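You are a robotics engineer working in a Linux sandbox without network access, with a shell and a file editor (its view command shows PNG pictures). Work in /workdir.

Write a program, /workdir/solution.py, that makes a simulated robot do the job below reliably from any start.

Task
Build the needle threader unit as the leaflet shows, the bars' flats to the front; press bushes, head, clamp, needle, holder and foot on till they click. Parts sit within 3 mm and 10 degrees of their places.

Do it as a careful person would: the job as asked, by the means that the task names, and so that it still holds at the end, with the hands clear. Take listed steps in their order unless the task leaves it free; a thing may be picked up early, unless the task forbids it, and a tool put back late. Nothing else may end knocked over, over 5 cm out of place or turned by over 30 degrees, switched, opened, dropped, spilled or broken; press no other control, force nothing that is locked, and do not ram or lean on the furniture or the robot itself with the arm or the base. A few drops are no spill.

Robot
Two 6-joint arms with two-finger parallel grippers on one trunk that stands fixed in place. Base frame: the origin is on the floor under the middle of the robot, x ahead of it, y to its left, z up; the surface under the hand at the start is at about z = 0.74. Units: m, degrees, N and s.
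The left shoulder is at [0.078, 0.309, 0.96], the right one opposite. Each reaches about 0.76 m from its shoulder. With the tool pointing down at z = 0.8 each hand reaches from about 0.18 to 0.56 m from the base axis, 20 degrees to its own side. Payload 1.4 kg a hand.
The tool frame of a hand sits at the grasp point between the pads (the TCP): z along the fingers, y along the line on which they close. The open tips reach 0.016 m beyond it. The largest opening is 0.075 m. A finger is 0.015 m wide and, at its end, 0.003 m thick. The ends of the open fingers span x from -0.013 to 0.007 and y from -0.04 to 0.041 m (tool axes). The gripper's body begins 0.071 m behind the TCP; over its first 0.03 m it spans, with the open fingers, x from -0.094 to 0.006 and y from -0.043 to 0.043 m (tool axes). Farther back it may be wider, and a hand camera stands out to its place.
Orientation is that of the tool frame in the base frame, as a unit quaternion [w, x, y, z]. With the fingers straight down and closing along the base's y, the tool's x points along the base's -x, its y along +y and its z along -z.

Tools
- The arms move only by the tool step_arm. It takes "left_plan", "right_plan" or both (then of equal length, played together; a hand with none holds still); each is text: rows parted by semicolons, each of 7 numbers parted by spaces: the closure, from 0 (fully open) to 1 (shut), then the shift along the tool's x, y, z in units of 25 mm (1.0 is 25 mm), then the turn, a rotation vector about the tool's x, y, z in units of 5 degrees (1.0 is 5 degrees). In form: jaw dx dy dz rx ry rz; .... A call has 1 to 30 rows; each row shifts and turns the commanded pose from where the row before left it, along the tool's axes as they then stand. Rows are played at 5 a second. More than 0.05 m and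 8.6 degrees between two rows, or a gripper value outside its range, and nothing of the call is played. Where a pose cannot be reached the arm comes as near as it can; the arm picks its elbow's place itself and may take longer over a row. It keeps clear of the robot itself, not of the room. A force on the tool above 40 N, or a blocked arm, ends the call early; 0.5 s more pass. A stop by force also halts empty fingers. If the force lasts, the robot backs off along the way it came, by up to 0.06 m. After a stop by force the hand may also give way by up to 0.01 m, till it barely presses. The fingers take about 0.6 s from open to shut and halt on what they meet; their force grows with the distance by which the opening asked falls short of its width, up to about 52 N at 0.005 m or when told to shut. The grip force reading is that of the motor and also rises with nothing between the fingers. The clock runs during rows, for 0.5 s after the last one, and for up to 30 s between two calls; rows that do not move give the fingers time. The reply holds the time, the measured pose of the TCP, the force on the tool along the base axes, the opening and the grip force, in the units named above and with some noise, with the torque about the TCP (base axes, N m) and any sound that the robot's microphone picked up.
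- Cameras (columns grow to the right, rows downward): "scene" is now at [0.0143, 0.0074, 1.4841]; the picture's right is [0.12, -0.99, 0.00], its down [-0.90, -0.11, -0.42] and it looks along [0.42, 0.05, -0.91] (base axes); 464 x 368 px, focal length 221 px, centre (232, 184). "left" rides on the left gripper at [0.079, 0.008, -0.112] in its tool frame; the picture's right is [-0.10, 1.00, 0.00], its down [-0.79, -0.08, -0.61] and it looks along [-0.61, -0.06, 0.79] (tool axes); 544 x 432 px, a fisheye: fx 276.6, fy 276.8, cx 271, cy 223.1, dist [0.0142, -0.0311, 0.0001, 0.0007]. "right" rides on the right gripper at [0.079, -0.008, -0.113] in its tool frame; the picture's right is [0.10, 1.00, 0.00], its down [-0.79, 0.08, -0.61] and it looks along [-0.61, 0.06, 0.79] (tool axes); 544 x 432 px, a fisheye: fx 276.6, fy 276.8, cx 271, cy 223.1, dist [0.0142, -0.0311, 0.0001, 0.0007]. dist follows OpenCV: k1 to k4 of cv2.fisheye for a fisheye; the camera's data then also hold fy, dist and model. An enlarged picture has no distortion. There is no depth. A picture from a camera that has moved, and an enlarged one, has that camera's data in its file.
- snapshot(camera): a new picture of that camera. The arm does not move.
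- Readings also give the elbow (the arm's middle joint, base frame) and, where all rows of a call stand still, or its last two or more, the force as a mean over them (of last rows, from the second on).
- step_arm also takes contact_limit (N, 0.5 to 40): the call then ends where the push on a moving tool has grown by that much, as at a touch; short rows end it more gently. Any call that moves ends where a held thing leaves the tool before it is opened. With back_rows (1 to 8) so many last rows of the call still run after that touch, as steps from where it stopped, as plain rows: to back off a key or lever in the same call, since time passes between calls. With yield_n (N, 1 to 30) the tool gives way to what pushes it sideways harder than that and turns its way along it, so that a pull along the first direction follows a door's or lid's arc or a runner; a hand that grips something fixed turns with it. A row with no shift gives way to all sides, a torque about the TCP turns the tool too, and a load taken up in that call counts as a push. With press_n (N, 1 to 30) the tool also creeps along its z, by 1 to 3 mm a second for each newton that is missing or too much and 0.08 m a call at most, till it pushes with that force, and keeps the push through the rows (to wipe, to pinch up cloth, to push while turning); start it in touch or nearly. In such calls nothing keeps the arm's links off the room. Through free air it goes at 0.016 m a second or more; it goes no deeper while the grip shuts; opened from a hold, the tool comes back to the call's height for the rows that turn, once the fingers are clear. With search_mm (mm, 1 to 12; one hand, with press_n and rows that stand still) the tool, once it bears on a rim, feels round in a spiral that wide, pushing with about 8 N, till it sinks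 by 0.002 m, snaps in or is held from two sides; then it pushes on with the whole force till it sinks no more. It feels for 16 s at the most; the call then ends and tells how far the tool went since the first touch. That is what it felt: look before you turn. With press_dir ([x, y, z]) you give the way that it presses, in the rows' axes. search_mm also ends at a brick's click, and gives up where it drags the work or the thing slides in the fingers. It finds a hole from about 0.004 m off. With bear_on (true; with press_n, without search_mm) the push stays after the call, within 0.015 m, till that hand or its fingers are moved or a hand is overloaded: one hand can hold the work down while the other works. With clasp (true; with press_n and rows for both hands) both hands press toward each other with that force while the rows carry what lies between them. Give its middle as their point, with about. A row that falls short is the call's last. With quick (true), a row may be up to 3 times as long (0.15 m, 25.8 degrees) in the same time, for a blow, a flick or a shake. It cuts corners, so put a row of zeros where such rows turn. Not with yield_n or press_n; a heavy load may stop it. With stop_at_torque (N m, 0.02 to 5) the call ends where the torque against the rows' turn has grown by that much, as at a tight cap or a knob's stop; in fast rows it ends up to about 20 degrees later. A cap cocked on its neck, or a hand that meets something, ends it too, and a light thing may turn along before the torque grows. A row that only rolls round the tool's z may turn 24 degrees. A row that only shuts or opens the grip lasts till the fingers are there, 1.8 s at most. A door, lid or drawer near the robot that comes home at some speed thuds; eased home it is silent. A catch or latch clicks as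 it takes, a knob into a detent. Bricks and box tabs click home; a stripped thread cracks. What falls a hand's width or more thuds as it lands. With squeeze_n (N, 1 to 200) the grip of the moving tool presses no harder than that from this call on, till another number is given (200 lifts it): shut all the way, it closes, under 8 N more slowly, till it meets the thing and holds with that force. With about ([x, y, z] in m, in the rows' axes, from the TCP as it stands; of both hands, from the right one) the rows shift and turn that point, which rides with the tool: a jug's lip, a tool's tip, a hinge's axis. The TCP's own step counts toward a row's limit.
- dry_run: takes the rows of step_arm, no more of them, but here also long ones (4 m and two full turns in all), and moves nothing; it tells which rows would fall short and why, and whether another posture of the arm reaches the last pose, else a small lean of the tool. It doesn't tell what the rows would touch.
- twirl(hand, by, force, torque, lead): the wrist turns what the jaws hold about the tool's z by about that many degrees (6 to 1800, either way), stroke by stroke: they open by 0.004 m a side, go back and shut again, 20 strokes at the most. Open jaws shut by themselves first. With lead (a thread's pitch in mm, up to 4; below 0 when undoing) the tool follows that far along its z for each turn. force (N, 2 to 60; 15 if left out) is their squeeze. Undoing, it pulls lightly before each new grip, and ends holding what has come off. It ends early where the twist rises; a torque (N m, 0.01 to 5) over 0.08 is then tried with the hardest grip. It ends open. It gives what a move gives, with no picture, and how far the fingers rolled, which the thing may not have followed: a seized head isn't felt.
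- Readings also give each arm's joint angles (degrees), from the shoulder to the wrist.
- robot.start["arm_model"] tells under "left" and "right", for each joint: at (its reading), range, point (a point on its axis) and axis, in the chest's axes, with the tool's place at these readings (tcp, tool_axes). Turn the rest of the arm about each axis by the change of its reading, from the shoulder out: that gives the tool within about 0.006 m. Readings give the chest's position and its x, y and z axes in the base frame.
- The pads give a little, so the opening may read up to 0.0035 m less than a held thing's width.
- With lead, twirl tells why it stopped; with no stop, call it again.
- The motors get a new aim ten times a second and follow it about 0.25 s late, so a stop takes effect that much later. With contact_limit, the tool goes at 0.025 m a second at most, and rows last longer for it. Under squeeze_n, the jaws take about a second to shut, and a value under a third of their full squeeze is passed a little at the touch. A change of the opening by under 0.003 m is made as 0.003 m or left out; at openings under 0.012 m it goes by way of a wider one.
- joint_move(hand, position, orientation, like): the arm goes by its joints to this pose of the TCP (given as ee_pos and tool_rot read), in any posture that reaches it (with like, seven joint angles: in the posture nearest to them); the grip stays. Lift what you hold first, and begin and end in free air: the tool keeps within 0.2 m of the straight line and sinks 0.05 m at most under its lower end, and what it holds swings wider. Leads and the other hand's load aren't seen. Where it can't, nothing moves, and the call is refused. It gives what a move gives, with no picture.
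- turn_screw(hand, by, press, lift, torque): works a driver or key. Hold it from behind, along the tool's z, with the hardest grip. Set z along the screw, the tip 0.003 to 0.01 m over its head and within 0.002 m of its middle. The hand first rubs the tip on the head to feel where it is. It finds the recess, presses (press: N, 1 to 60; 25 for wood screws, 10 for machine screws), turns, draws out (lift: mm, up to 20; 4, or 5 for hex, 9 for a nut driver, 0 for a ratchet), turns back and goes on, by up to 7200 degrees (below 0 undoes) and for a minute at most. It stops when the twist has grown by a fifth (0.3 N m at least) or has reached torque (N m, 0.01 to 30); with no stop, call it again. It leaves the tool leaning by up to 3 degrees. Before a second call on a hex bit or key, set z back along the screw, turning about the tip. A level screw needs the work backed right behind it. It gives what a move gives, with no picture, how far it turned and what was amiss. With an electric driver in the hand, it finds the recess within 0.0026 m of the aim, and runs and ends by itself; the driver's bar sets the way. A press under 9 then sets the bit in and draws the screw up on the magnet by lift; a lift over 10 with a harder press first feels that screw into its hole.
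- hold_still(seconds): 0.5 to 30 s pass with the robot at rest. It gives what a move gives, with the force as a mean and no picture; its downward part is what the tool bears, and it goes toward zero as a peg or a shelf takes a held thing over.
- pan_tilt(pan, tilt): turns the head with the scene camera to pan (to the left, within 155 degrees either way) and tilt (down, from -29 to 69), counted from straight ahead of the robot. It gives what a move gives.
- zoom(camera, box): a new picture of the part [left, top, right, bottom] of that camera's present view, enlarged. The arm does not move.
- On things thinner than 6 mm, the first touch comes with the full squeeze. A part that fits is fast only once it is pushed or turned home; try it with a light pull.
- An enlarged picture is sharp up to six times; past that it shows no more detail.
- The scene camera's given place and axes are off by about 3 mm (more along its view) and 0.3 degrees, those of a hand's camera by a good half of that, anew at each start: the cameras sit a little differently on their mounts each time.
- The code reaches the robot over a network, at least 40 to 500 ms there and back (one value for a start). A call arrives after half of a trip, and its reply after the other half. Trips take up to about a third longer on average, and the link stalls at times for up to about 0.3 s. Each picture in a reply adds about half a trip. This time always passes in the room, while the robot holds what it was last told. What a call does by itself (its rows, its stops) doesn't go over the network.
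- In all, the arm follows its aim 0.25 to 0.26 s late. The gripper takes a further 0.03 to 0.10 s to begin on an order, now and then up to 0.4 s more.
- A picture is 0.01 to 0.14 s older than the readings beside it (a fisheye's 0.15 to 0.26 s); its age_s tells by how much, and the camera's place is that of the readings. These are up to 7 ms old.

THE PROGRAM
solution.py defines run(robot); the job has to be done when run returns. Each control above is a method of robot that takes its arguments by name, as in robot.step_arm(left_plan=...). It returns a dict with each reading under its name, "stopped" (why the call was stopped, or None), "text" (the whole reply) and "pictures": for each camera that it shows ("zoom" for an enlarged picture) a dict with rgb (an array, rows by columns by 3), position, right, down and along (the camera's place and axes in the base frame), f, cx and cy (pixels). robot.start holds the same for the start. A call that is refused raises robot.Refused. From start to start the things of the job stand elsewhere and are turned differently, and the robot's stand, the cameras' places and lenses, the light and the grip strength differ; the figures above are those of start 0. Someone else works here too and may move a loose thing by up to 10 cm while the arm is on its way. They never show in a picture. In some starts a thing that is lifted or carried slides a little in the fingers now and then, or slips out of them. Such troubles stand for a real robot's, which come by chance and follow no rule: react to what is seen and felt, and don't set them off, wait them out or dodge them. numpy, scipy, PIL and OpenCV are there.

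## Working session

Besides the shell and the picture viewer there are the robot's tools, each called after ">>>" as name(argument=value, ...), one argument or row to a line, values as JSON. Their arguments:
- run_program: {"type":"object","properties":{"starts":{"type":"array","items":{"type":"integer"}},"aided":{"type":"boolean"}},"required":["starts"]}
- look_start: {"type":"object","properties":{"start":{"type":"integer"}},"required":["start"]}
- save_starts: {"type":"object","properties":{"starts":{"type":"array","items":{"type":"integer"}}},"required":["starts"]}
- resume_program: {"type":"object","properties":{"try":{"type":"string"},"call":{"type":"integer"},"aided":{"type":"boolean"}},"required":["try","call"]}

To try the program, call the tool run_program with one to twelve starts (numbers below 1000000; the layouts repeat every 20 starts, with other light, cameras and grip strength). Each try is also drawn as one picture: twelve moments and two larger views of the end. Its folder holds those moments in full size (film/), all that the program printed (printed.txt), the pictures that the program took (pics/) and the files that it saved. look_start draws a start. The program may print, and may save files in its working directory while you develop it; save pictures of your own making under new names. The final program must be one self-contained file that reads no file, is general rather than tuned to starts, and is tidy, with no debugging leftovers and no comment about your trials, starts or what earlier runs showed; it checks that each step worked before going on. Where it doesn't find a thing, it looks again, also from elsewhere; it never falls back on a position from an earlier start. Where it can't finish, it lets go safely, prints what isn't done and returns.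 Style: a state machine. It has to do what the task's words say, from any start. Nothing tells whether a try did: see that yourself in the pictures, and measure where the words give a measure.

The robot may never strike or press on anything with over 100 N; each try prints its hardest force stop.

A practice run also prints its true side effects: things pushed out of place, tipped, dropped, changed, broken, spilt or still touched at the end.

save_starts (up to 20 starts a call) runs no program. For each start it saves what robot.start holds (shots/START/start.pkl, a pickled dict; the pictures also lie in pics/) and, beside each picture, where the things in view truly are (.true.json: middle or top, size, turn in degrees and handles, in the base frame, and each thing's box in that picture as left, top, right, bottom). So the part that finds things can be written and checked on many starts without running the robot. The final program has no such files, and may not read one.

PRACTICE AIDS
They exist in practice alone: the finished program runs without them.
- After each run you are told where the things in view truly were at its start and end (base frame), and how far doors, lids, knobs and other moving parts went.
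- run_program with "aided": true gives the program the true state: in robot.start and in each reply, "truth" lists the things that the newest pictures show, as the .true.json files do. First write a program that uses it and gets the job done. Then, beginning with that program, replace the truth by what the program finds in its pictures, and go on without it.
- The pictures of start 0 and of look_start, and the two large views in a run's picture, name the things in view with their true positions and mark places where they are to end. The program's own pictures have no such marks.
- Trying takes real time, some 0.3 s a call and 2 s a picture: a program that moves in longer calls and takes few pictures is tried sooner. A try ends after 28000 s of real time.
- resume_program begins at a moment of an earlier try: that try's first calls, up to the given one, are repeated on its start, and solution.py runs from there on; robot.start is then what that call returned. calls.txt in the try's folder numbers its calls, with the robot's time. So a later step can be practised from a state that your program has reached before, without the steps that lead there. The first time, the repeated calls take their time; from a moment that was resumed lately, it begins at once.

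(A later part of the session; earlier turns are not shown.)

```bash
cd /workdir; cat src/s6*.py src/s7*.py
```

```text
# ---------------------------------------------------------------- the bench: where things are, and finding them

def resting_poses(part):
    """The poses in which the part can lie on a level surface at height zero."""
    hulls = [ConvexHull(solid.points) for solid in part.shape.solids if solid.planes is not None or isinstance(solid, Wire)]
    centre = np.average([h.points.mean(0) for h in hulls], axis=0, weights=[h.volume for h in hulls])
    points = part.shape.points - centre
    poses = []
    for down in ConvexHull(points).equations[:, :3]:
        axes = levelling(-down)
        rocked = unit(np.c_[circle(0, 0, 0.12, 16), -np.ones(16)]) @ axes
        stable = (points @ rocked.T).max(0).min() > (points @ down).max() - 0.005
        if stable and not (part.reversible and down[2] > 0.9) and all(abs(down[2] + T[2, 2]) > 0.2 if part.yaws is None else -down @ T[2, :3] < 0.9 for T in poses):
            poses.append(pose(-axes @ centre * [1, 1, 0] - UP * (part.shape.points @ axes[2]).min(), axes))
    return poses


def settled(part, T):
    """The pose in which the part comes to rest when it is let go at T, touching a level surface."""
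    up = min((rest[2, :3] for rest in resting_poses(part)), key=lambda up: abs(tilt(T) - np.arccos(up[2].clip(-1, 1)) / DEG) if part.yaws is None else -up @ T[2, :3])
    if part.yaws is None:
        up = np.r_[unit(T[2, :2]) * np.linalg.norm(up[:2]), up[2]]
    rest = pose(T[:3, 3], levelling(T[:3, :3] @ up) @ T[:3, :3])
    return raised(rest, carry(T, part.shape.points)[:, 2].min() - carry(rest, part.shape.points)[:, 2].min())


def levelling(direction):
    """The least turn that makes this direction point up."""
    axis = np.cross(direction, UP)
    return turn((unit(axis) if np.linalg.norm(axis) > 1e-6 else np.eye(3)[1]) * np.arccos(np.clip(direction[2], -1, 1)))


def upright(T):
    """The pose with its lean taken out."""
    return pose(T[:3, 3], levelling(T[:3, 2]) @ T[:3, :3])


def tilt(T):
    """The angle, in degrees, between the pose's z and the vertical."""
    return np.arccos(np.clip(T[2, 2], -1, 1)) / DEG


class Bench:
    """The board with its stands, the frame and the parts."""

    def __init__(self, robot):
        self.robot = robot
        shapes = make_shapes()
        self.board = Body('board', np.eye(4), None, shapes['mat'], weight=0.3)
        self.stands, self.frame, self.room = (Body(name, np.eye(4), self.board, shapes[name]) for name in ('stands', 'frame', 'room'))
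        self.plate = Body('plate', np.eye(4), None, Shape(box(-120, 163, -420, 420, 835, 869)))
        self.deck = Body('deck', np.eye(4), self.frame, Shape(box(-53, 53, -73, 73, BASE - 0.1, BASE, 6)))
        self.on_deck = Body('tower and label', np.eye(4), self.frame, Shape(*shapes['frame'].solids[1:], box(-50, -39, -51, 51, BASE, BASE + 0.1)))
        self.parts = make_parts()
        for part in self.parts:
            part.shape = shapes['bush' if 'bush' in part.name else part.name.replace(' ', '_')]
            if part.home:
                part.put(self.board, pose(part.home))
        self.named = {body.name: body for body in self.parts + [self.frame]}
        self.frame.seat = np.eye(4)
        self.rods = [self.named[name] for name in ('presser bar', 'needle bar', 'shaft')]

    def things(self, but=None):
        return [self.board, self.stands, self.frame] + [part for part in self.parts if part.known and part is not but]

    def obstacles(self, but=None):
        return self.things(but)[1:] + [self.room, self.plate]

    def seat_place(self, part, height=0.0):
        """Where the part's origin is when it is so high over its seat, as its carrier now stands."""
        carrier = self.named[part.onto]
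        return carry(carrier.world() @ inverse(carrier.seat), part.seat[:3, 3] + height * UP)

    def push_fit_under(self, part):
        """The fitted push fit that the work on this part is likeliest to pull out."""
        return min((other for other in self.parts if other.press and other.done), key=lambda other: np.linalg.norm((other.seat - part.seat)[:2, 3]))

    def off_board(self, places):
        """How far outside the board's outline the places are; below zero on it."""
        x, y, _ = carry(inverse(self.board.local), places).T
        return np.maximum(np.abs(x + 25) - 150, np.abs(y) - 310)

    def floor_under(self, places):
        """The level on which a loose part rests at these places."""
        on_base = np.all(np.abs(carry(inverse(self.frame.world()), places)[:, :2]) < [55, 75], axis=1)
        return np.where(on_base, BASE, np.where(self.off_board(places) > 4, TABLE, MAT))

    # the head's camera

    def view(self, camera=None, box=None):
        if box is None:
            picture = self.robot.snapshot(camera='scene')['pictures']['scene']
        else:
            picture = self.robot.zoom(camera='scene', box=box)['pictures']['zoom']
        return View(picture, camera or Body('head', camera_pose(picture)))

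    def face(self, place):
        self.robot.pan_tilt(pan=np.arctan2(place[1], place[0]) / DEG, tilt=min(np.arctan2(730, np.hypot(*place[:2])) / DEG, 68))

    def close_up(self, whole, place, width):
        return self.view(whole.camera, whole.box_round(place, width, 0.79))

    def guess_board(self, view):
        """A rough pose of the board from the green patch that is most like it."""
        red, green, blue = cv2.GaussianBlur(view.image, (0, 0), 1).transpose(2, 0, 1)
        guesses = []
        for limit in np.linspace(-0.04, 0.1, 8):
            count, labels, stats, _ = cv2.connectedComponentsWithStats(((green - red > limit * (green + red)) & (green > 1.1 * blue)).astype(np.uint8))
            for k in np.flatnonzero(stats[1:, cv2.CC_STAT_AREA] > 1500) + 1:
                points = view.on_level(np.argwhere(labels == k)[:, ::-1] + 0.5, BOARD_HEIGHT)[:, :2].astype(np.float32)
                yaw = ((cv2.minAreaRect(points)[2] + 45) % 90 - 45) * DEG
                (near, right), (far, left) = np.percentile(points @ about(2, yaw)[:2, :2], [0.2, 99.8], axis=0)
                misfit = abs(left - right - 606) + max(far - near - 290, 0.3 * (290 - far + near))
                guesses.append((misfit, pose(about(2, yaw) @ [far - 118, (left + right) / 2, BOARD_HEIGHT], about(2, yaw))))
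        return min(guesses, key=lambda guess: guess[0], default=(np.inf, None))

    def find_board(self):
        for pan, tilt in ((0, 60), (25, 58), (-25, 58), (0, 45)):
            self.robot.pan_tilt(pan=pan, tilt=tilt)
            whole = self.view()
            misfit, guess = self.guess_board(whole)
            if misfit < 80:
                self.board.local, self.board.cov = guess, spread([12, 12, 2], [0.2, 0.2, 2])
                fit = Fit([self.close_up(whole, guess[:3, 3], 170)], self.things(), self.things() + [self.plate], [self.board])
                fit.search([8, 4, 2])
                fit.refine([2, 1.5, 1, 1])
                if fit.support([self.stands, self.frame])[0] > 0.2:
                    self.board.local = upright(self.board.local)
                    return True
        return False

    # loose parts

    def scale(self, view):
        """Pixels to the mm on the bench, in the middle of the picture."""
        return view.focal[0] / np.linalg.norm(view.on_level(view.size / 2, BOARD_HEIGHT) - view.world()[:3, 3])

    def contrast(self, view):
        """A map, from 0 to 1, of how much each pixel stands out from its surroundings."""
        if 'contrast' not in view.maps:
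            smooth = cv2.GaussianBlur(view.rgb, (0, 0), 0.8)
            change = np.log(smooth + 15.0) - np.log(cv2.medianBlur(smooth, min(2 * int(23 * self.scale(view)) + 1, 255)) + 15.0)
            light = change.mean(2)
            view.maps['contrast'] = np.clip(np.maximum(np.abs(light) / 0.3, np.linalg.norm(change - light[..., None], axis=2) / 0.16) - 0.5, 0, 1)
        return view.maps['contrast']

    def strangers(self, view, others):
        """Pixels at which something lies that the model does not explain, the most marked first."""
        scale = self.scale(view)
        frame = view.cover([self.frame], 4) & ~view.cover([self.deck]) | view.cover([self.on_deck], 4)
        known = view.cover(others + [self.stands, self.plate] + self.things()[3:], 4) | frame & ~bronze(view.image)
        for solid in self.board.shape.solids[0], self.room.shape.solids[1]:
            for ring in solid.points.reshape(2, -1, 3):
                cv2.polylines(known, [view.project(carry(self.board.local, ring)).astype(np.int32)], True, 1, 3)
        marked = cv2.GaussianBlur(self.contrast(view) * (1 - known), (0, 0), 4 * scale)
        rows, columns = np.nonzero((marked > 0.1) & (marked == cv2.dilate(marked, np.ones((int(14 * scale) | 1,) * 2))))
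        return np.c_[columns, rows][np.argsort(-marked[rows, columns])] + 0.5

    def match(self, part, view, place, radius, others):
        """Lays the part, within radius of the place, in the resting pose that fits the picture best; gives how well."""
        around = others + [body for body in self.things(part) if body is self.board or body.shape.reaches(body.world(), place, 110)]
        part.parent, part.cov = None, spread(1.5, 6)
        grid = np.mgrid[-1:1:17j, -1:1:17j, 0:1].reshape(3, -1).T * radius
        width = max(round(np.ptp(view.project(place + grid[:2]), axis=0).max()), 2)
        trials = []
        for rest, floor in product(resting_poses(part), (TABLE, MAT, BASE)):
            middle, level = carry(rest, sum(part.shape.bounds) / 2), self.board.local[2, 3] + floor
            spot = view.on_level(view.project(place), level + middle[2])
            possible = self.floor_under(spot + grid) == floor
            for yaw in range(0, 1 if part.plain and abs(rest[2, 2]) > 0.99 else 360, 15) if possible.any() else ():
                part.local = pose(spot, about(2, yaw * DEG)) @ pose(-middle) @ rest
                found = view.samples([part], [part] + around)
                if len(found['owner']) > 8:
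                    pixels, normals, _ = view.linearise(found['points'], found['along'], [], [])
                    shifts = view.project(spot + grid[possible]) - view.project(spot)
                    u, v = np.clip(pixels + shifts[:, None], 0, view.size - 1).astype(int).transpose(2, 0, 1)
                    scores = view.closeness(width)[View.bins(normals), v, u] @ found['weight'] / (found['weight'].sum() + 10)
                    trials.append((scores.max(), pose(grid[possible][scores.argmax()]) @ part.local))
        results = [(0, part.local)]
        for _, part.local in sorted(trials, key=lambda trial: -trial[0])[:6]:
            part.cov = lying_spread(part.local, radius / 8, 6)
            fit = Fit([view], [part], [part] + around, [part])
            fit.refine([width, width / 2 + 0.5, 1.5, 1])
            fit.resample()
            share, count = fit.support([part])
            filled = np.average(self.contrast(view), weights=view.cover([part]) + 1e-9)
            results.append((share * count / (count + 15) * min(filled / 0.4, 1), part.local))
        quality, part.local = max(results, key=lambda result: result[0])
        return quality

    def patches(self):
        """Places round which enlarged pictures cover the board and the table near it."""
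        return carry(self.board.local, [(x, y, 0) for x in (-110, 100) for y in (-235, 0, 235)])

    def overview(self, others):
        """Pictures of all patches from the head."""
        self.face(self.board.local[:3, 3])
        whole = self.view()
        whole.camera.cov = spread(6, 0.4)
        views = [self.close_up(whole, place, 110) for place in self.patches()]
        fit = Fit(views, self.things(), self.things() + others + [self.plate], [whole.camera])
        fit.search([10, 6, 3])
        fit.refine([2, 1.5, 1, 1])
        return views

    def scan(self, part, views, others):
        """The poses at which the pictures may show the loose part, the likeliest first."""
        finds = []
        for view in views:
            pixels = [pixel for pixel in self.strangers(view, others) if view.contains(pixel, 12) and
                      ('bush' not in part.name or bronze(cv2.getRectSubPix(view.image, (15, 15), tuple(pixel))).mean() > 0.25)]
            places = [view.on_level(pixel, BOARD_HEIGHT + 4) for pixel in pixels]
            for place in [place for place in places if self.off_board(place) < 110 and carry(inverse(self.board.local), place)[0] < 190][:10]:
                finds.append((self.match(part, view, place, 9, others) + 0.08 * (tilt(part.local) < 10), part.local))
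        places = [place for quality, place in sorted(finds, key=lambda find: -find[0]) if quality > 0.25]
        return [place for k, place in enumerate(places) if all(np.linalg.norm(place[:3, 3] - better[:3, 3]) > 22 for better in places[:k])]


def lying_spread(T, shift, degrees):
    """The covariance, in its own axes, of a pose that is only free to slide and swivel on a level surface."""
    back = block_diag(T[:3, :3].T, T[:3, :3].T)
    return back @ spread([shift, shift, 0.3], [1.5, 1.5, degrees]) @ back.T


def bronze(image):
    red, green, blue = image.transpose(2, 0, 1)
    return (red > 1.12 * green) & (green > 1.45 * blue)


# ---------------------------------------------------------------- planning grips and routes

LANDING_LEANS = range(-32, 46, 4)
LYING = 12      # the cost of leaving a part lying

def grip_pose(part, yaw, lean):
    """The tool's pose, in the part's axes, for a grip from that direction."""
    axes = tool_axes(yaw, lean)
    place = part.grip - axes @ [5.4 - 4.2 * max(0, 1 - lean / 30), 0, 15.5]
    place[2] = part.grip[2] - min(axes[2] @ [x, 0, 15.5] for x in (-3.6, 6.2))
    return pose(place, axes)


class Space:
    """The room that the things on the bench leave to a hand; where it is tight, less is spared and more grips are tried."""

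    def __init__(self, bodies, tight=False):
        self.bodies, self.tight = bodies, tight
        self.frames = [inverse(body.world()) for body in self.bodies]
        self.yaws = range(-180, 180, 4 if tight else 15)

    def clear(self, place, radius):
        return all(body.shape.distance(carry(back, [place]), radius) >= radius for body, back in zip(self.bodies, self.frames) if body.name != 'room')

    def room(self, hand, T, opening, limit, held=None):
        """The least room round the hand at pose T; the palm is given some more than the fingers."""
        pieces = [(finger.shape, T @ pose((0, sign * opening / 2, 0)), 0) for finger, sign in zip(hand.fingers, (1, -1))]
        pieces += [(hand.tool.shape, T, -2 if self.tight else 9)] + ([(held.shape, T @ held.local, 0)] if held else [])
        return min(self.arm_room(hand, T, limit), *(body.shape.gap(shape, back @ place, limit + extra) - extra
                                                    for shape, place, extra in pieces for body, back in zip(self.bodies, self.frames)))

    def arm_room(self, hand, T, limit):
        """The least room round the forearm and the wrist."""
        q, radius = joints(hand.side, T @ hand.misread), 40 if self.tight else 48
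        if q is None:
            return limit
        elbow, wrist, centre = joint_frames(hand.side, q)[0][2:5]
        points = np.r_[np.linspace(elbow, wrist, 9), np.linspace(wrist, centre, 3)[1:]]
        return min(body.shape.distance(carry(back, points), limit + radius) for body, back in zip(self.bodies, self.frames)) - radius

    def hidden(self, eye, place):
        """The share of the surroundings of a place that is hidden from the eye."""
        points = place + np.c_[circle(0, 0, 8, 8), np.ones(8)]
        return np.any([body.shape.hides(carry(back, points), carry(back, eye)) for body, back in zip(self.bodies, self.frames)], axis=0).mean()

    def route(self, hand, goal, opening, held=None):
        """Joint angles to pass on a free way to the goal, or None."""
        ends = hand.tool.local, goal
        last = hand.errors.joints_for(goal)
        if last is None:
            return None
        rooms = [min(self.room(hand, T, opening, 25, held) - 1.5, 16) for T in ends]
        ample, widening = (13, [0.05, 0.05, 0]) if self.tight else (22, [0.2, 0.2, 0.04])

        def free(path):
            for start, end in zip([hand.q] + path, path):
                for q in np.linspace(start, end, int(np.abs(end - start).max() / (1.5 * DEG)) + 2)[1:]:
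                    T = hand.errors.true_pose(q)
                    need = min(ample, *(room + np.linalg.norm((T[:3, 3] - E[:3, 3]) * widening) for room, E in zip(rooms, ends)))
                    if self.room(hand, T, opening, need + 1, held) < need:
                        return False
            return True

        def over(T, height, inward):
            place = T[:3, 3] + unit(np.r_[60 - T[0, 3], 300 * hand.side - T[1, 3], 0]) * inward
            for lean in (0, 12, 24, 36, -12, -24):
                via = pose((*place[:2], max(height, place[2])), turn(np.cross(unit(T[:3, 3] - [60, 300 * hand.side, 0]), UP) * lean * DEG) @ T[:3, :3])
                if hand.margin(via) > 3:
                    return [hand.errors.joints_for(via)]
            return []

        if free([last]):
            return [last]
        for height in np.arange(min(T[2, 3] for T in ends) + 35, 1150, 35):
            for inward in (0, 60, -40):
                first, second = (over(T, height, inward) if inward or height > T[2, 3] + 10 else [] for T in ends)
                for path in (first, second, first + second):
                    if path and free(path + [last]):
                        return path + [last]
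        return None


class Station:
    """A grip on a part at one end of its journey, with what speaks against it."""

    def __init__(self, hand, part, place, grip, rise, fitting=False):
        self.hand, self.part, self.place, self.grip, self.rise, self.fitting = hand, part, place, grip, rise, fitting
        self.tool, self.gate, self.cost, self.checked = place @ grip, rise - 12, np.inf, False
        self.width = self.opening = self.way_out = self.stand_off = None
        if hand.margin(self.tool) < 0:
            return
        q, high = (hand.errors.joints_for(T) for T in (self.tool, raised(self.tool, rise)))
        margin = min(joint_margin(q), joint_margin(high))
        if margin > 3:
            strain = -(part.press + 3) * jacobian(hand.side, q)[2] / STIFFNESS * bool(fitting and part.press)
            stretch = np.exp((45 * DEG - min(q[2], high[2])) / (12 * DEG))
            if joint_margin(q + strain) > 2:
                self.cost = (4 * np.exp(-(margin - 3) / 7) + (10 if fitting else 2) * stretch + ((q[4] - np.pi / 2) / DEG / 50) ** 2 + (q[5] / DEG / 80) ** 2
                             + np.sum((strain[3:] / (12 * DEG)) ** 2) + np.linalg.norm(self.tool[:2, 3] - [60, 300 * hand.side]) / 400
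                             + sum(1.5 for T in part.failures if np.abs(step_between(T, self.tool) / np.repeat([15, 7 * DEG], 3)).max() < 1))

    def fits(self, gap):
        """Whether fingers that have closed to this gap may hold the part."""
        return max(self.part.width - 3.5 if tilt(self.place) < 15 else self.part.width / 2 - 0.8, 0.2) < gap < self.width + 1.5

    def backed(self, T, distance=None):
        return pose(self.way_out * (distance or self.stand_off)) @ T

    def slack(self):
        """The error with which the fingers may close: along them, across them and upward."""
        across = self.tool[:3, 1]
        return np.column_stack([1.2 * np.cross(across, UP), 0.7 * across, UP * (2 if self.part.lift > 20 else 0.6)])

    def find_way_out(self, space):
        """Chooses the fingers' opening and the shortest straight way that takes them clear of the part; gives its cost."""
        hand, whole = self.hand, Space(space.bodies + [Body('part', self.place, None, self.part.shape)], space.tight)
        ways = [way for angle in (0, 25, -25, 50) for way in [self.tool[:3, :3] @ about(1, -angle * DEG) @ -UP] if way[2] > 0.15]
        for play in (14, 10, 7):
            self.opening = max(self.width + play, 13)
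            if space.room(hand, self.tool, self.opening + 2, 1) < 0.6:
                continue
            for self.stand_off in (35, 50, 65, 80):
                for self.way_out in ways:
                    end = self.backed(self.tool)
                    if hand.margin(end) > 3 and whole.room(hand, end, self.opening, 13) > 12 and all(
                            space.room(hand, self.backed(self.tool, d), self.opening + 2 + min(d / 10, 3), 4) > min(0.6 + d / 15, 3)
                            for d in np.arange(4, self.stand_off, 6)):
                        return (14 - play) / 3 + self.stand_off / 60
        return np.inf

    def check(self, space):
        """Adds what the neighbours have against it: the fingers' play and the camera's view."""
        self.checked, hand = True, self.hand
        self.width = self.part.width if abs(self.grip[2, 1]) < 0.5 else np.ptp(self.part.shape.points @ self.grip[:3, 1])
        heights = np.r_[np.arange(0, self.rise, 6), self.rise]
        if any(space.room(hand, raised(self.tool, h), self.width, 2) < 0.6 + min(h / 10, 1) for h in heights):
            self.cost = np.inf
        else:
            self.cost += self.find_way_out(space) + 4 * sum(space.hidden(carry(T, hand.mount[:3, 3]), carry(T @ inverse(self.grip), self.part.grip))
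                                                            for T in (raised(self.tool, self.rise), self.tool))


def cheapest(pairs, space):
    """Yields the possible pairs of stations, given as (extra cost, pick, place), the best first."""
    while pairs := [pair for pair in pairs if pair[1].cost + pair[2].cost < np.inf]:
        best = _, pick, place = min(pairs, key=lambda pair: pair[0] + pair[1].cost + pair[2].cost)
        if pick.checked and place.checked:
            pairs.remove(best)
            yield pick, place
        else:
            (place if pick.checked else pick).check(space)


def plan_transfer(bench, hands, part, space, start):
    """The best pair of stations for taking the upright part from start to its seat, or None."""
    seat, pairs = bench.frame.world() @ part.seat, []
    for hand in hands:
        for lean in (0, 4, 8, 12, 16, 20, 25, 30, 35, 40, 45, 50):
            picks = [Station(hand, part, start, grip_pose(part, yaw, lean), part.lift) for yaw in part.yaws or space.yaws]
            places = [Station(hand, part, seat, grip_pose(part, yaw, lean), part.gate + 12, True) for yaw in part.yaws or range(-180, 180, 15)]
            combined = zip(picks, places) if part.yaws else ((a, b) for a in picks if a.cost < np.inf for b in places)
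            pairs += [(((lean - 25) / 18) ** 2, a, b) for a, b in combined]
    return next(cheapest(pairs, space), None)


def loose_grips(part, start, space):
    """Grips on a part in any resting pose, in its axes, each with how far it is off the middle; the fingers close along the floor."""
    if tilt(start) < 15:
        return [(0, grip_pose(part, yaw, lean)) for yaw in part.yaws or space.yaws for lean in (0, 10, 20, 30, 40, 50)]
    heading, floor = np.arctan2(start[1, 2], start[0, 2]) / DEG, carry(start, part.shape.points)[:, 2].min()
    grips = []
    for yaw in range(-180, 180, 15) if tilt(start) > 165 else heading + np.arange(0, 360, 90):
        for lean, ahead, above in product(range(-32, 46, 7), *([(0, 3, 6), (2, 5)] if space.tight else [(0,), (2,)])):
            axes = tool_axes(yaw, lean)
            middle = np.minimum(part.grip + 2.4 * UP, part.shape.bounds[1] - 3.4 * UP) if abs(start[:3, 2] @ axes[:, 1]) < 0.5 else sum(part.shape.bounds) / 2
            tool = pose(carry(start, middle) - axes @ [1.3, 0, 11] + np.cross(axes[:, 1], UP) * ahead, axes)
            lowest = carry(tool, [(-3.6, 0, 15.5), (6.2, 0, 15.5)])[:, 2].min()
            grips.append((ahead + above, inverse(start) @ raised(tool, max(floor + above - lowest, 0))))
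    return grips


def landing_cost(grip, lean):
    """What speaks against letting go of a part with the hand leaning so: it should come to stand, or else to lie."""
    angle = tilt(tool_axes(0, lean) @ grip[:3, :3].T)
    return angle / 5 if angle < 16 else LYING + abs(angle - 78) / 8 if 45 < angle < 120 else np.inf


def relay_picks(bench, hands, part, space, start, limit=np.inf):
    """Yields the stations for picking up a part that is to be set down again, the most promising first."""
    picks = []
    for off, grip in loose_grips(part, start, space):
        cost = min(landing_cost(grip, lean) for lean in LANDING_LEANS)
        picks += [(cost + off / 2, pick, pick) for hand in hands if cost < limit for pick in [Station(hand, part, start, grip, part.lift)]]
    return (pick for pick, _ in cheapest(picks, space))


def plan_relay(bench, hands, part, space, start):
    """The best pair of stations for setting the part down on the board, more upright or handier than it is, or None."""
    radius = 15 + np.ptp(part.shape.points[:, :2], axis=0).max() / 2
    spots = [spot for spot in carry(bench.board.local, np.mgrid[-155:101:25, -275:276:25, 0:1].reshape(3, -1).T + 0.2 * UP) if space.clear(spot + 6 * UP, radius)]
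    for pick in islice(relay_picks(bench, hands, part, space, start), 6):
        hand, grip, pairs = pick.hand, pick.grip, []
        handy = np.array([330, 150 * hand.side, BOARD_HEIGHT])
        for spot in sorted(spots, key=lambda spot: np.linalg.norm(spot - handy))[:60:4]:
            bearing = np.arctan2(spot[1] - 300 * hand.side, spot[0] - 60) / DEG
            for yaw in bearing + np.array([0, -50, 50, -95, 95]):
                for lean in sorted(LANDING_LEANS, key=lambda lean: landing_cost(grip, lean))[:4]:
                    place = pose(spot, tool_axes(yaw, lean) @ grip[:3, :3].T)
                    place = raised(place, spot[2] - carry(place, part.shape.points)[:, 2].min())
                    pairs.append((landing_cost(grip, lean) + np.linalg.norm(spot - handy) / 100, pick, Station(hand, part, place, grip, 20)))
        tried = []
        for _, place in cheapest(pairs, space):
            rest = settled(part, place.place)
            if all(np.abs(rest - other)[:3, 3].max() > 30 or rest[:3, 2] @ other[:3, 2] < 0.9 for other in tried):
                if plan_transfer(bench, hands, part, space, rest) if tilt(rest) < 15 else any(relay_picks(bench, hands, part, space, rest, LYING)):
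                    return pick, place
                tried.append(rest)
            if len(tried) > 4:
                break
    return None


def plan_move(bench, hands, part):
    """The stations for the part's next move: to its seat if that can be, and with room to spare if that can be."""
    start = part.world()
    for loose in bench.rods:
        loose.local = loose.seat if loose.done else loose.local
    for space in Space(bench.obstacles(part)), Space(bench.obstacles(part), tight=True):
        stations = tilt(start) < 15 and plan_transfer(bench, hands, part, space, start) or plan_relay(bench, hands, part, space, start)
        if stations:
            return stations
    return None
```

```bash
cd /workdir; sed -n 1,260p src/s8*.py
```

```text
# ---------------------------------------------------------------- the job

HOVER = 4.5     # how far over its gate a part is lined up
TRIES = 30      # plans and searches for one part
MISSES = 5      # attempts at a seat with one grip
TROUBLES = 25   # interrupted states in all


class Job:
    """The state machine. Each state is a method that gives the next one."""

    def __init__(self, robot):
        self.robot, self.bench = robot, Bench(robot)
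        self.hands = [Hand(robot, 'left'), Hand(robot, 'right')]
        self.hand = self.part = self.pick = self.place = self.grip = self.hold = None
        self.tries = self.misses = self.releases = self.troubles = self.width = 0
        self.vacant, self.silent = [], []

    def run(self, state=None):
        state = state or self.survey
        while state:
            try:
                state = state()
            except (Interrupted, self.robot.Refused) as trouble:
                print(f'{state.__name__} was cut short: {trouble}')
                self.troubles += 1
                state = self.report if self.troubles > 2 * TROUBLES else state if state in (self.survey, self.finish) else self.recover

    def spent(self):
        """Counts a try, and tells whether it is time to give up."""
        self.tries += 1
        return self.tries > TRIES or self.troubles > TROUBLES

    # seeing

    def held(self, hand):
        return next((part for part in self.bench.parts if part.parent is hand.tool), None)

    def holding(self):
        """Whether the fingers' gap still suits the part; on the needle they may read as shut."""
        return self.hand.gap > self.width / 2 - 0.4

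    def observe(self, hand, box, free, but):
        """Fits the hand's pose, and those of the free parts, to a new picture; gives None where the bench does not bear the fit out."""
        view = hand.view(box)
        hand.tool.cov = hand.errors.predict(hand.q)
        bodies = [body for body in self.bench.things(but) if view.takes_in(body)] or [self.bench.board]
        rods = [body for body in self.bench.rods if body.done and body in bodies]
        for body in rods:
            body.local, body.cov = body.seat, spread([0.2, 0.2, 0.05], [0.35, 0.35, 2])
        fit = Fit([view], bodies, bodies + hand.screens + [self.bench.plate], [hand.tool, *free])
        fit.solve(rods)
        support, count = fit.support([body for body in bodies if body is not self.part and body.weight > 0.2])
        if support < 0.28 and count > 150:
            for body, prior in zip(fit.free, fit.priors):
                body.local = prior
            return None
        hand.errors.correct(hand.q, hand.tool.local, fit.cov[:6, :6])
        for k, part in enumerate(free, 1):
            part.cov = fit.cov[6 * k:6 * k + 6, 6 * k:6 * k + 6]
        return fit

    def look(self, hand, places=None, size=130, free=(), but=None):
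        """Corrects the poses by a picture: a whole one, or one enlarged round some places."""
        frame = self.bench.frame
        for attempt in range(3):
            if fit := self.observe(hand, None if places is None else hand.lens.box_round(places, size * (1 + attempt / 3)), free, but):
                return fit
            hand.errors.doubt()
            frame.cov = spread([6, 6, 0.05], [0.05, 0.05, 3])
            self.observe(hand, None, [frame] if attempt else [], but)
        raise Interrupted('the pictures do not show the bench where it should be')

    def see_part(self):
        """Looks at the part that is to be picked up; tells whether the picture shows it."""
        part, loose = self.part, self.part.parent is None
        if loose:
            part.cov = part.cov + lying_spread(part.local, 0.5, 2)
        fit = self.look(self.hand, carry(part.world(), part.grip), 160, [part] if loose else [])
        if loose and tilt(part.local) < 15:
            part.local = upright(part.local)
        return fit.support([part])[0] > (1.5 * part.proof if loose else 0.25)

    def landmark(self):
        """A place beside the held part's goal that is rich in edges."""
        return carry(self.bench.frame.world(), (0, 5, 96)) if self.place.fitting else self.spot()

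    def see_held(self, whole=False):
        """Looks at the held part and its goal, and notices if it has slid in the fingers; gives how well it shows."""
        hand, part = self.hand, self.part
        part.local, part.cov = self.hold
        fit = self.look(hand, None if whole else [part.world()[:3, 3] + 8 * UP, self.landmark()], 130 if self.place.fitting else 200, [part])
        steady, other = part.local, Fit(fit.views, [part], fit.obstacles, [part])
        part.local, part.cov = self.hold[0], self.hold[1] + sliding_spread(steady)
        sliding = Fit(fit.views, [part], fit.obstacles, [part])
        sliding.solve()
        slid, step = part.local, step_between(steady, part.local)
        gained = sliding.support([part], step)
        part.local = steady
        lost = other.support([part], step)
        if gained[0] > lost[0] + 0.1 + 3 / (min(gained[1], lost[1]) + 1):
            part.local, self.hold = slid, (slid, sliding.cov + spread(0.3, 0.6))
            return sliding.support([part])[0]
        return other.support([part])[0]

    def feel_rim(self):
        """A part that bears on the gate's rim tells what the camera judges worst: how far away it is."""
        part, error = self.part, min(self.depth() - self.place.gate, 3)
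        if error > 0 or error < -2.5 and part in self.bench.rods and self.place.fitting:
            sight = part.local[:3, 3] - self.hand.camera.local[:3, 3]
            part.local = pose(sight * error / -(self.hand.tool.local[2, :3] @ sight)) @ part.local
            self.hold = part.local, spread(0.25, 0.6)

    def gauge(self, hand):
        """Touches the frame's top lightly with the shut fingertips, which tells how far from the camera they are."""
        spot, space = carry(self.bench.frame.world(), (9, 8, 96)), Space(self.bench.obstacles())
        bearing = np.arctan2(spot[1] - 300 * hand.side, spot[0] - 60) / DEG
        for lean, swing in product((20, 25, 30, 35, 40, 45), (0, -15, 15)):
            goal = pose(spot, tool_axes(bearing + swing, lean)) @ pose(-TIP)
            if min(hand.margin(goal), hand.margin(raised(goal, 25))) > 6 and space.room(hand, raised(goal, 8), 0, 8) > 6:
                break
        else:
            return
        self.go(hand, raised(goal, 25), 0.01)
        self.look(hand)
        self.look(hand, spot)
        hand.slide(raised(goal, 8), 3)
        hand.slide(raised(goal, -2), 1.5, free=False)
        hand.play([hand.q + hand.pushing(TIP, force) for force in (5, 8, 10, 10, 8, 6)])
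        self.look(hand, spot)
        error = carry(hand.tool.local, TIP)[2] - spot[2] - TIP_MARGIN
        if abs(error) < 4:
            hand.lengthen(error * np.clip(abs(error) / 0.8, 0.5, 1))
        hand.slide(raised(goal, 25), 4, free=False)

    def viewpoints(self, hand):
        x, y, _ = self.bench.board.local[:3, 3]
        return [pose((min(x - 70, 380), max(y * hand.side + across, 10) * hand.side, BOARD_HEIGHT + height), tool_axes(yaw * hand.side, 15))
                for across, height, yaw in ((110, 240, -20), (170, 200, 10))]

    def sweep(self):
        """Yields sets of pictures of the bench, each with what screens them: from the head first, then from the hands."""
        yield self.bench.overview([]), []
        for hand in self.hands:
            for goal in self.viewpoints(hand):
                self.go(hand, goal)
                whole = self.look(hand).views[0]
                yield [hand.view(whole.box_round(place, 220)) for place in self.bench.patches() if whole.contains(whole.project(place))], hand.screens
            self.park(hand)

    def unvisited(self, T):
        return all(np.linalg.norm(T[:3, 3] - place) > 10 for place in self.vacant)

    # moving

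    def go(self, hand, goal, opening=None):
        """Moves the hand round the things to the goal; the fingers take a new opening at the end that has more room for that."""
        held = self.held(hand)
        spaces = [Space(self.bench.obstacles(held), tight) for tight in (False, True)]
        if opening:
            here, there = (min(spaces[1].room(hand, T, gap, 8) for gap in np.linspace(hand.gap, opening, 5)) for T in (hand.tool.local, goal))
            if here >= there:
                opening = hand.open_to(opening)
        path = next(filter(None, (space.route(hand, goal, hand.gap, held) for space in spaces)), None)
        if path is None:
            raise Interrupted('there is no free way')
        hand.travel(path)
        if opening:
            hand.open_to(opening)

    def park(self, hand):
        if np.abs(hand.q - hand.rest).max() > 10 * DEG:
            self.go(hand, hand.errors.true_pose(hand.rest))

    def spot(self, height=0.0):
        """Where the part's origin is when it is so high over its goal."""
        return self.bench.seat_place(self.part, height) if self.place.fitting else self.place.place[:3, 3] + height * UP

    def target(self, height):
        """The tool's pose that holds the part so high over its goal."""
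        return pose(self.spot(height), (self.place.tool @ inverse(self.grip))[:3, :3]) @ inverse(self.part.local)

    def depth(self):
        """How far the part is over its goal."""
        return self.part.world()[2, 3] - self.spot()[2]

    def stations_below(self):
        """Those of the two stations at or over which the part is."""
        return [station for station in (self.pick, self.place) if np.linalg.norm((self.part.world() - station.place)[:2, 3]) < 12]

    def coax(self, height):
        """Lowers the part by the shoulder alone, and stirs it where it bears on a rim; tells whether it got below that height."""
        hand, base = self.hand, self.hand.q
        rate = -hand.miss(hand.tool.local, self.part.local[:3, 3])[1][2, 1]
        turns = hand.lead(np.ones(6), base)[1] + np.array([-0.5, *(self.depth() - height + np.array([0, 2.5, 5]))]) / rate
        for first, last in zip(turns, turns[1:]):
            if self.depth() > height:
                hand.play([base + np.eye(6)[1] * angle for angle in np.linspace(first, last, 4)])
        for radius in (0.5, 1.2, 2):
            if self.depth() > height:
                hand.wiggle(radius)
        return self.depth() <= height

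    # states: finding the next part

    def survey(self):
        """Finds the board, and tunes each hand to it."""
        for hand in self.hands:
            hand.jump(hand.rest)
        if self.troubles > TROUBLES or not self.bench.find_board():
            return self.report
        for hand in self.hands:
            hand.calibrate()
            for goal in self.viewpoints(hand):
                self.go(hand, goal)
                self.look(hand)
            self.gauge(hand)
            self.park(hand)
        return self.choose

    def choose(self):
        self.part = next((part for part in self.bench.parts if not part.done), None)
        self.tries, self.releases, self.vacant, self.hand = 0, 0, [], None
        if self.part is None:
            return self.finish
        self.part.weight = 1
        for hand in self.hands:
            hand.clicks = 0
        return self.plan if self.part.known else self.search

    def search(self):
        """Takes the part to be on its stand, unless that was seen empty; else looks the bench over for it."""
        part, board = self.part, self.bench.board
        if self.spent():
            return self.finish
        if part.home and self.unvisited(board.local @ pose(part.home)):
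            part.put(board, pose(part.home))
            return self.plan
        twins = [other for other in self.bench.parts if other.shape is part.shape and not other.done]
        for twin in twins:
            twin.parent, twin.known = None, False
        for hand in self.hands:
            self.park(hand)
        for views, screens in self.sweep():
            for twin, place in zip(twins, filter(self.unvisited, self.bench.scan(part, views, screens))):
                twin.put(None, place)
            if part.known:
                return self.plan
        self.tries, self.vacant = self.tries + 5, []
        return self.search

    def plan(self):
        part = self.part
        if self.spent():
            return self.finish
        stations = plan_move(self.bench, self.hands, part)
        if stations is None:
            return self.miss_part
```

```bash
cd /workdir; sed -n 260,500p src/s8*.py; cat dev/harness.py; cat dev/full.py
```

```text
            return self.miss_part
        self.pick, self.place = stations
        if part.parent is self.bench.named[part.onto]:
            self.pick = self.place
            part.local = part.local if part.yaws else pose(part.local[:3, 3])
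        self.hand, self.misses = self.pick.hand, 0
        return self.approach

    def miss_part(self):
        """The part is not to be had where it was taken to be."""
        self.vacant.append(self.part.world()[:3, 3])
        return self.search

    # states: picking it up

    def approach(self):
        hand, part = self.hand, self.part
        self.park(self.hands[hand is self.hands[0]])
        hand.steady()
        self.go(hand, self.pick.backed(part.world() @ self.pick.grip), self.pick.opening)
        if part.parent is None:
            self.look(hand, but=part)
            return self.identify
        self.look(hand)
        self.see_part()
        return self.grasp

    def identify(self):
        """A close look at a loose part, which may be gone, or lie otherwise than it seemed from afar."""
        part, planned = self.part, self.part.local
        middle = carry(planned, sum(part.shape.bounds) / 2)
        view = self.look(self.hand, middle, 180, but=part).views[0]
        if self.bench.match(part, view, middle, 14, self.hand.screens) < 1.5 * part.proof:
            part.put(None, planned)
            return self.miss_part
        found = part.local
        if not part.yaws and found[:3, 2] @ planned[:3, 2] > 0.9:
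            found = pose(found[:3, 3], turn(np.cross(planned[:3, 2], found[:3, 2])) @ planned[:3, :3])
        part.put(None, found)
        if not self.see_part():
            return self.miss_part
        change = step_between(planned, part.local) / np.repeat([2, 8 * DEG], 3)
        return self.grasp if np.abs(change).max() < min(1 + self.tries / 4, 3) else self.plan

    def grasp(self):
        """Closes the fingers on the part. One that does not show on its stand or its seat is still felt for there."""
        hand, part, pick = self.hand, self.part, self.pick
        point, near = carry(inverse(pick.grip), part.grip), pick.backed(part.world() @ pick.grip, 14)
        hand.slide(near)
        hand.settle(near, point, 2 * np.eye(3), 4)
        hand.slide(part.world() @ pick.grip, 3)
        for attempt in range(3):
            off = hand.settle(part.world() @ pick.grip, point, pick.slack() * (1 if attempt else 1.4), 2.5 if part.yaws else 8)
            if attempt and off < 2:
                break
            seen = self.see_part()
            if part.parent is None and not seen:
                raise Interrupted(f'the {part.name} is not between the fingers')
        hand.grip(part.squeeze)
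        if not pick.fits(hand.gap):
            if part.faint or not seen:
                part.known = False
                self.vacant.append(part.world()[:3, 3])
            raise Interrupted(f'the fingers closed to {hand.gap:.1f} mm')
        part.cov = part.cov + (lying_spread(part.local, 0.7, 2) if part.parent is None else spread(0, [0, 0, part.roll]))
        self.look(hand, carry(part.world(), part.grip), 160, [part])
        part.attach(hand.tool, part.cov + spread(0.2, 0.5))
        self.grip, self.hold, self.width = pick.grip, (part.local, part.cov), hand.gap
        return self.insert if pick is self.place and self.releases % 3 else self.lift

    def lift(self):
        """Raises the part clear of its stand or its seat."""
        rise = max([8] + [station.place[2, 3] + station.rise + 3 - self.part.world()[2, 3] for station in self.stations_below()])
        self.hand.slide(raised(self.hand.tool.local, rise), 4, free=False)
        return self.carry

    # states: fitting it, or setting it down

    def carry(self):
        hand = self.hand
        self.go(hand, self.target(self.place.gate + 14))
        if self.misses:
            self.look(hand)
        else:
            self.see_held(whole=True)
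        shown = self.see_held()
        return self.align if self.holding() and (hand.gap > 0.2 or shown > 0.1) else self.search

    def align(self):
        """Brings the part to a few mm short of the gate, on the arc along which the shoulder alone will lower it."""
        hand, part = self.hand, self.part
        for attempt in range(4):
            goal, point = self.target(self.place.gate), part.local[:3, 3]
            way = unit(hand.miss(goal, point)[1][:3, 1])
            goal = pose(-HOVER * way) @ goal
            if attempt == 0:
                hand.slide(pose(-way) @ goal, 3)
            if hand.settle(goal, point, 0.5 * np.eye(3) + 1.6 * np.outer(way, way), 2.5 if part.yaws else 30) < 2 and attempt:
                break
            self.see_held()
        return self.engage

    def pressed(self):
        return self.place.fitting and self.part.press

    def engage(self):
        if self.coax(self.place.gate - 2.5):
            return self.insert
        if self.pressed() and self.depth() < self.place.gate - 1.2 + 0.4 * min(self.misses, 2):
            return self.press
        self.feel_rim()
        return self.back_off

    def insert(self):
        while self.depth() > 0.8:
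            before = self.depth()
            self.hand.slide(self.target(max(before - 15, -1)), 3, free=False)
            if before - self.depth() < min(4, before / 3):
                if self.depth() < 3.5:
                    break
                if not self.coax(self.depth() - 2):
                    if self.pressed() or self.depth() < self.place.gate - 9:
                        break
                    self.feel_rim()
                    return self.back_off
        return self.press if self.pressed() else self.release

    def press(self):
        """Pushes straight down, harder by steps. The click often comes only as the fingers open."""
        hand, part = self.hand, self.part
        base, push = hand.q, part.press + min(2 * (self.misses + self.releases), 4)
        try:
            for shares in (0.25, 0.25, 0.5, 0.5), (0.65, 0.75, 0.75, 0.75, 0.5), (0.7, 0.85, 1, 1, 1, 1, 0.75, 0.5):
                if hand.clicks <= 0:
                    hand.play([base + hand.pushing(part.local[:3, 3], share * push) for share in shares])
            hand.play([(hand.aim + hand.q) / 2, hand.q, hand.q])
        except Interrupted as stop:
            print(f'the push on the {part.name} ended: {stop}')
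        if hand.clicks <= 0:
            self.see_held()
        return self.release if hand.clicks > 0 or self.depth() < 0.55 * part.gate else self.back_off

    def back_off(self):
        """Starts the fitting afresh; after too many misses the part goes back, to be gripped anew."""
        if self.pressed() and self.hand.clicks > 0:
            return self.release
        self.misses += 1
        if self.misses == MISSES:
            self.part.failures += [self.pick.tool, self.place.tool]
            self.pick, self.place = self.place, self.pick
        if self.misses == 2 * MISSES and self.place in self.stations_below():
            self.hand.slide(self.target(0), 3, free=False)
        return self.lift if self.misses < 2 * MISSES else self.release

    def release(self):
        hand, part = self.hand, self.part
        hand.open_to(self.place.opening)
        if self.place.fitting:
            self.releases += 1
            part.put(None, pose(self.spot(), upright(part.world())[:3, :3]))
            part.attach(self.bench.named[part.onto], spread([0.3, 0.3, 2], [1, 1, 3]))
        else:
            part.put(None, settled(part, part.world()))
        hand.slide(self.place.backed(hand.tool.local))
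        return self.check if self.place.fitting else self.search if part.home and self.misses >= MISSES else self.plan

    def check(self):
        """A push fit has to have clicked, and any other part to be seen at its seat."""
        hand, part = self.hand, self.part
        seated, top = part.local, carry(part.world(), (0, 0, part.shape.bounds[1][2]))
        for height in (0, 0, part.gate / 2):
            part.local, part.cov = stepped(seated, np.r_[height * UP, 0, 0, 0]), spread([0.3, 0.3, 2 + height / 1.5], [1, 1, 3])
            fit = self.look(hand, [top + height * UP, self.landmark()], 130, [part])
            if seen := part.faint or fit.support([part])[0] > part.proof:
                break
        offset = step_between(seated, part.local)
        down = seen and offset[2] < (5 if part.faint else 2.5)
        if part.press and hand.clicks <= 0 and down and self.releases > 6:
            self.silent.append(part.name)
        elif not (hand.clicks > 0 if part.press else down):
            part.failures.append(self.place.tool)
            return self.plan if seen else self.search
        part.local, part.done, part.weight = stepped(seated, offset * [0, 0, 0, 0, 0, 1]), True, part.idle_weight
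        if hand.clicks < 0:
            self.bench.push_fit_under(part).done = False
        return self.choose

    # states: troubles and the end

    def recover(self):
        """Works out from the fingers where an interrupted step has left the part."""
        hand, part = self.hand, self.part
        if hand is None:
            return self.search
        hand.wait(0.5)
        if part.parent is hand.tool:
            if self.holding():
                self.misses = self.misses if self.place.fitting else max(self.misses, MISSES - 2)
                return self.back_off
            if self.place in self.stations_below() and self.depth() < self.place.gate:
                return self.release
            part.parent, part.known = None, False
        part.failures.append(self.pick.tool)
        for station in {self.pick, self.place}:
            if np.linalg.norm((hand.tool.local - station.tool)[:3, 3]) < 30:
                hand.open_to(station.opening)
                hand.slide(station.backed(hand.tool.local))
        return self.plan if part.known else self.search

    def finish(self):
        for hand in self.hands:
            self.park(hand)
        return self.report

    def report(self):
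        missing = [part.name for part in self.bench.parts if not part.done]
        if self.silent:
            print('In place, but not heard to click: ' + ', '.join(self.silent))
        print('Not done: ' + ', '.join(missing) if missing else 'All parts are fitted.')


def sliding_spread(held):
    """The covariance, in its own axes, of a part that may slide and swivel between the pads; held is its pose in the tool's axes."""
    back = held[:3, :3].T
    shift = np.block([[back, back @ np.cross(np.eye(3), held[:3, 3] - [0, 0, 10]).T], [np.zeros((3, 3)), back]])
    return shift @ spread([2, 0.1, 2], [0.3, 4, 0.3]) @ shift.T + spread([0, 0, 3.5], 0)


def run(robot):
    Job(robot).run()
import sys,os,traceback,copy
sys.path.insert(0,'/workdir/dev')
import ld
from ld import *
class Spy:
    def __init__(s,robot,n=0): s.r=robot; s.n=n; s.t=robot.start['time']; s.start=robot.start; s.Refused=robot.Refused; s.truth={}
    def __getattr__(s,name):
        f=getattr(s.r,name)
        def call(**k):
            s.n+=1; r=f(**k); s.t=r.get('time',s.t)
            tx=r.get('text','')
            if r.get('truth'): s.truth=r['truth']
            if 'left_ft_torque' in r: s.last=r
            extra=[l for l in tx.split('\n') if not l.startswith(('time','left_','right_','chest','head pan'))] if name in('step_arm','hold_still','joint_move') else []
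            ex=' | '.join(extra).strip()
            if r.get('stopped') or any(w in tx.lower() for w in ('click','thud','sound','heard','slip','left the')): log('   !!',name,r.get('stopped'),ex[:300])
            RAW.write(f'{s.n} {name} {str(k)[-160:]}\n   {ex[:300]}\n')
            return r
        return call
class P(pickle.Pickler):
    def persistent_id(s,o): return 'robot' if isinstance(o,Spy) else 'none' if isinstance(o,Shape) or (isinstance(o,np.ndarray) and o.size>100000) else None
class U(pickle.Unpickler):
    def persistent_load(s,i): return SPY if i=='robot' else None
    def find_class(s,m,n): return getattr(ld,n) if m=='ld' else super().find_class(m,n)
def log(*a): print(f'{SPY.n:4d} {SPY.t:6.1f}',*a,file=OUT,flush=True)
def deg(s): return np.asarray(s)/np.repeat([1,DEG],3)
NAMES={'shaft':'threader shaft','lever':'threader lever','rear bush':'bronze bush','front bush':'bronze bush','head':'threader head','clamp':'needle clamp','needle':'machine needle','holder':'foot holder','foot':'zigzag foot','frame':'head frame'}
SAID={}
def truth(job):
    T=SPY.truth; SPY.truth={}
    if isinstance(T,dict): T=[t for v in T.values() for t in (v if isinstance(v,list) else [v])]
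    for p in [job.bench.frame]+job.bench.parts:
        c=[t for t in T if t['name']==NAMES.get(p.name,p.name)]
        if not c or not getattr(p,'known',True): continue
        W=p.world(); m=carry(W,(p.shape.bounds[0]+p.shape.bounds[1])/2)
        t=min(c,key=lambda t:np.linalg.norm(np.array(t['centre'])*1000-m)); e=np.array(t['centre'])*1000-m
        if p is job.bench.frame and (SPY.n>20 or 'off' in SAID): SAID.setdefault('off',e)
        if 'off' not in SAID: return
        e=e-SAID['off']
        far=np.linalg.norm(e)>3.5 and len(c)>=1+('bush' in p.name) and np.linalg.norm(e-SAID.get(p.name,0))>2
        if far: SAID[p.name]=e
        if p is job.part or far: log('      MOVED' if far else '      true',p.name,e.round(1),'yaw %.0f/%.0f tilt %s/%.0f'%(t['yaw']+90,np.degrees(np.arctan2(W[1,0],W[0,0])),t.get('tilt'),np.degrees(np.arccos(min(W[2,2],1)))),np.array(t['centre'])*1000 if far else '')
def upgrade(job):
    b=job.bench; nb=Bench(SPY)
    fresh=Job(type('R',(),dict(start=pickle.load(open('/workdir/shots/0/start.pkl','rb')))))
    for old,new in zip([job,b]+job.hands,[fresh,nb]+fresh.hands):
        for k,v in vars(new).items(): vars(old).setdefault(k,v)
    for p,n in zip(b.parts,nb.parts):
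        for k,v in vars(n).items():
            if k not in('local','parent','cov','known','done','weight') and (k not in vars(p) or k in('home','seat','onto','gate','grip','width','yaws','lift','press','shape','squeeze','proof')): setattr(p,k,v)
        if p.done and p.parent is b.frame and p.onto!='frame':
            p.attach(b.named[p.onto],p.cov); p.weight=p.idle_weight
    for k in('board','stands','frame','room','plate','deck','on_deck'): getattr(b,k).shape=getattr(nb,k).shape
    b.deck.parent=b.on_deck.parent=b.frame
    for p in b.parts:
        if p.cov is None and p.parent is b.board: p.put(b.board,p.local) if p.known else None
    b.frame.seat=np.eye(4); b.rods=[b.named[r.name] for r in nb.rods]
    for h in job.hands:
        for f,sg in zip(h.fingers,(1,-1)): f.shape=finger_shape(sg)
        h.tool.shape=palm_shape(h.side); h.screens[2].shape=Shape(h.tool.shape.solids[0])
def main(robot,resume=None,stop=None,verbose=True,patch=None):
    global SPY,OUT,RAW
    OUT=open('log.txt','w'); RAW=open('raw.txt','w'); SPY=Spy(robot); os.makedirs('ov',exist_ok=True); os.makedirs('ck',exist_ok=True)
    open('cat.py','w').write(ld.SRC)
    solve=Fit.solve
    def solve2(f,loose=()):
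        t0=time.time(); pre=[(b.local,b.cov) for b in f.free+list(loose)]; solve(f,loose)
        v=f.views[0]; inn=[(b.name[:9],deg(step_between(p,b.local)).round(1).tolist()[(3 if b in loose else 0):]) for b,(p,c) in zip(f.free,pre)]
        job=JOB[0]; sp=''
        if job.part is not None and job.part in f.bodies: sp='part %.2f/%d'%f.support([job.part])
        if len(f.bodies)==1: log('      alt',sp,inn[0][1]); return
        log('   fit','W' if v.dist is not None else 'Z','all %.2f/%d'%f.support(f.bodies),sp,*[f'{n} {x}' for n,x in inn])
        truth(job)
        Image.fromarray(overlay(v,f.bodies,f.obstacles,dot=0.7)).save(f'ov/{SPY.n:04d}.jpg',quality=88)
    Fit.solve=solve2
    ose=Hand.settle
    def se(h,goal,point,*a):
        e=deg(h.miss(goal,point)[0]); n=SPY.n; r=ose(h,goal,point,*a); log('   settle',e.round(1),'%d ->'%(SPY.n-n),deg(h.miss(goal,point)[0]).round(1)); return r
    Hand.settle=se
    onu=Hand.nudge
    def nu(h,c):
        q=h.q; onu(h,c); log('      nudge',c/DEG,(h.q-q)/DEG)
    Hand.nudge=nu
    owi=Hand.wiggle
    def wi(h,r):
        d=JOB[0].depth(); T=h.tool.local; owi(h,r); log('   wiggle',r,'depth %.1f -> %.1f'%(d,JOB[0].depth()),h.tool.local[:3,3]-T[:3,3],'F',h.force)
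    Hand.wiggle=wi
    osl=Hand.slide
    def sl(h,goal,*a,**k):
        d=np.linalg.norm(goal[:3,3]-h.tool.local[:3,3]); osl(h,goal,*a,**k); log('   slide %.0f'%d,'miss',deg(h.miss(goal,np.zeros(3))[0]),'F',h.force,'gap %.1f'%h.gap)
    Hand.slide=sl
    opl=Hand.play; DATA=open('plays.pkl','wb')
    def pl(h,aims,**k):
        a0,q0,t0=h.aim.copy(),h.q.copy(),SPY.t
        try:
            opl(h,aims,**k)
            if NOW[0] in('press','engage') and sys._getframe(1).f_code.co_name!='wiggle':
                j=JOB[0]; W=j.part.world(); log('     push depth %.1f'%j.depth(),'xy',(W[:3,3]-j.bench.seat_place(j.part))[:2].round(1),'tilt',(W[:2,2]/DEG).round(1),'M',np.array(SPY.last[h.name+'_ft_torque']),'F',h.force)
        finally: pickle.dump(dict(side=h.side,a0=a0,q0=q0,aims=np.array(aims),q=h.q.copy(),t0=t0,t=SPY.t,state=NOW[0],by=sys._getframe(1).f_code.co_name,F=h.force,n=SPY.n),DATA); DATA.flush()
    Hand.play=pl
    if resume:
        job,state,n=U(open(resume,'rb')).load(); SPY.n=n; upgrade(job)
    else: job,state=Job(SPY),'survey'
    JOB[:]=[job]
    class Stop(BaseException): pass
    names=[n for n in Job.__dict__ if n in STATES]
    for nm in names:
        def wrap(nm,old):
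            def f(j):
                if nm in CHECK: OUT.write(f'# real {time.time()-T0:.0f}\n'); P(open(f'ck/{SPY.n:04d}_{nm}_{(j.part.name if j.part else "").replace(" ","_")}.pkl','wb')).dump((j,nm,SPY.n))
                if stop and stop(j,nm): raise Stop()
                info=''; NOW[0]=nm
                if nm=='approach':
                    g=lambda T:(round(np.degrees(np.arctan2(-T[0,1],T[1,1]))),round(np.degrees(np.arccos(min(-T[2,2],1)))))
                    info=f'{j.hand.name} {g(j.pick.tool)} {g(j.place.tool)} at {j.part.world()[:3,3].round()}'
                elif nm in('lift','carry','align','engage','insert','press','release','back_off'):
                    W=inverse(j.bench.frame.world())@j.part.world()
                    info=f'gap {j.hand.gap:.1f} off {W[:3,3]-j.part.seat[:3,3]} tilt {W[:2,2]/DEG} yaw {np.degrees(np.arctan2(W[1,0],W[0,0])):.1f}'
                    if nm in('lift','align'): info+=f' hold {deg(step_between(inverse(j.pick.grip),j.part.local))}'
                log(nm.upper(),j.part.name if j.part else '',info)
                try: return old(j)
                except (Interrupted,SPY.Refused) as e: log('   TROUBLE',e); raise
            f.__name__=nm
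            return f
        setattr(Job,nm,wrap(nm,getattr(Job,nm)))
    if patch: patch(job)
    try: job.run(getattr(job,state))
    except Stop: log('stopped by harness')
    except Exception: log(traceback.format_exc()); print(traceback.format_exc()[-600:])
T0=time.time(); JOB=[]; NOW=['']
STATES='survey choose search plan approach grasp lift carry align engage insert press release check recover finish report identify miss_part back_off'.split()
CHECK=('choose','plan','grasp','carry','align','press','search','recover')
import sys; sys.path.insert(0,'/workdir/dev')
import harness
def run(robot):
    harness.main(robot)
```

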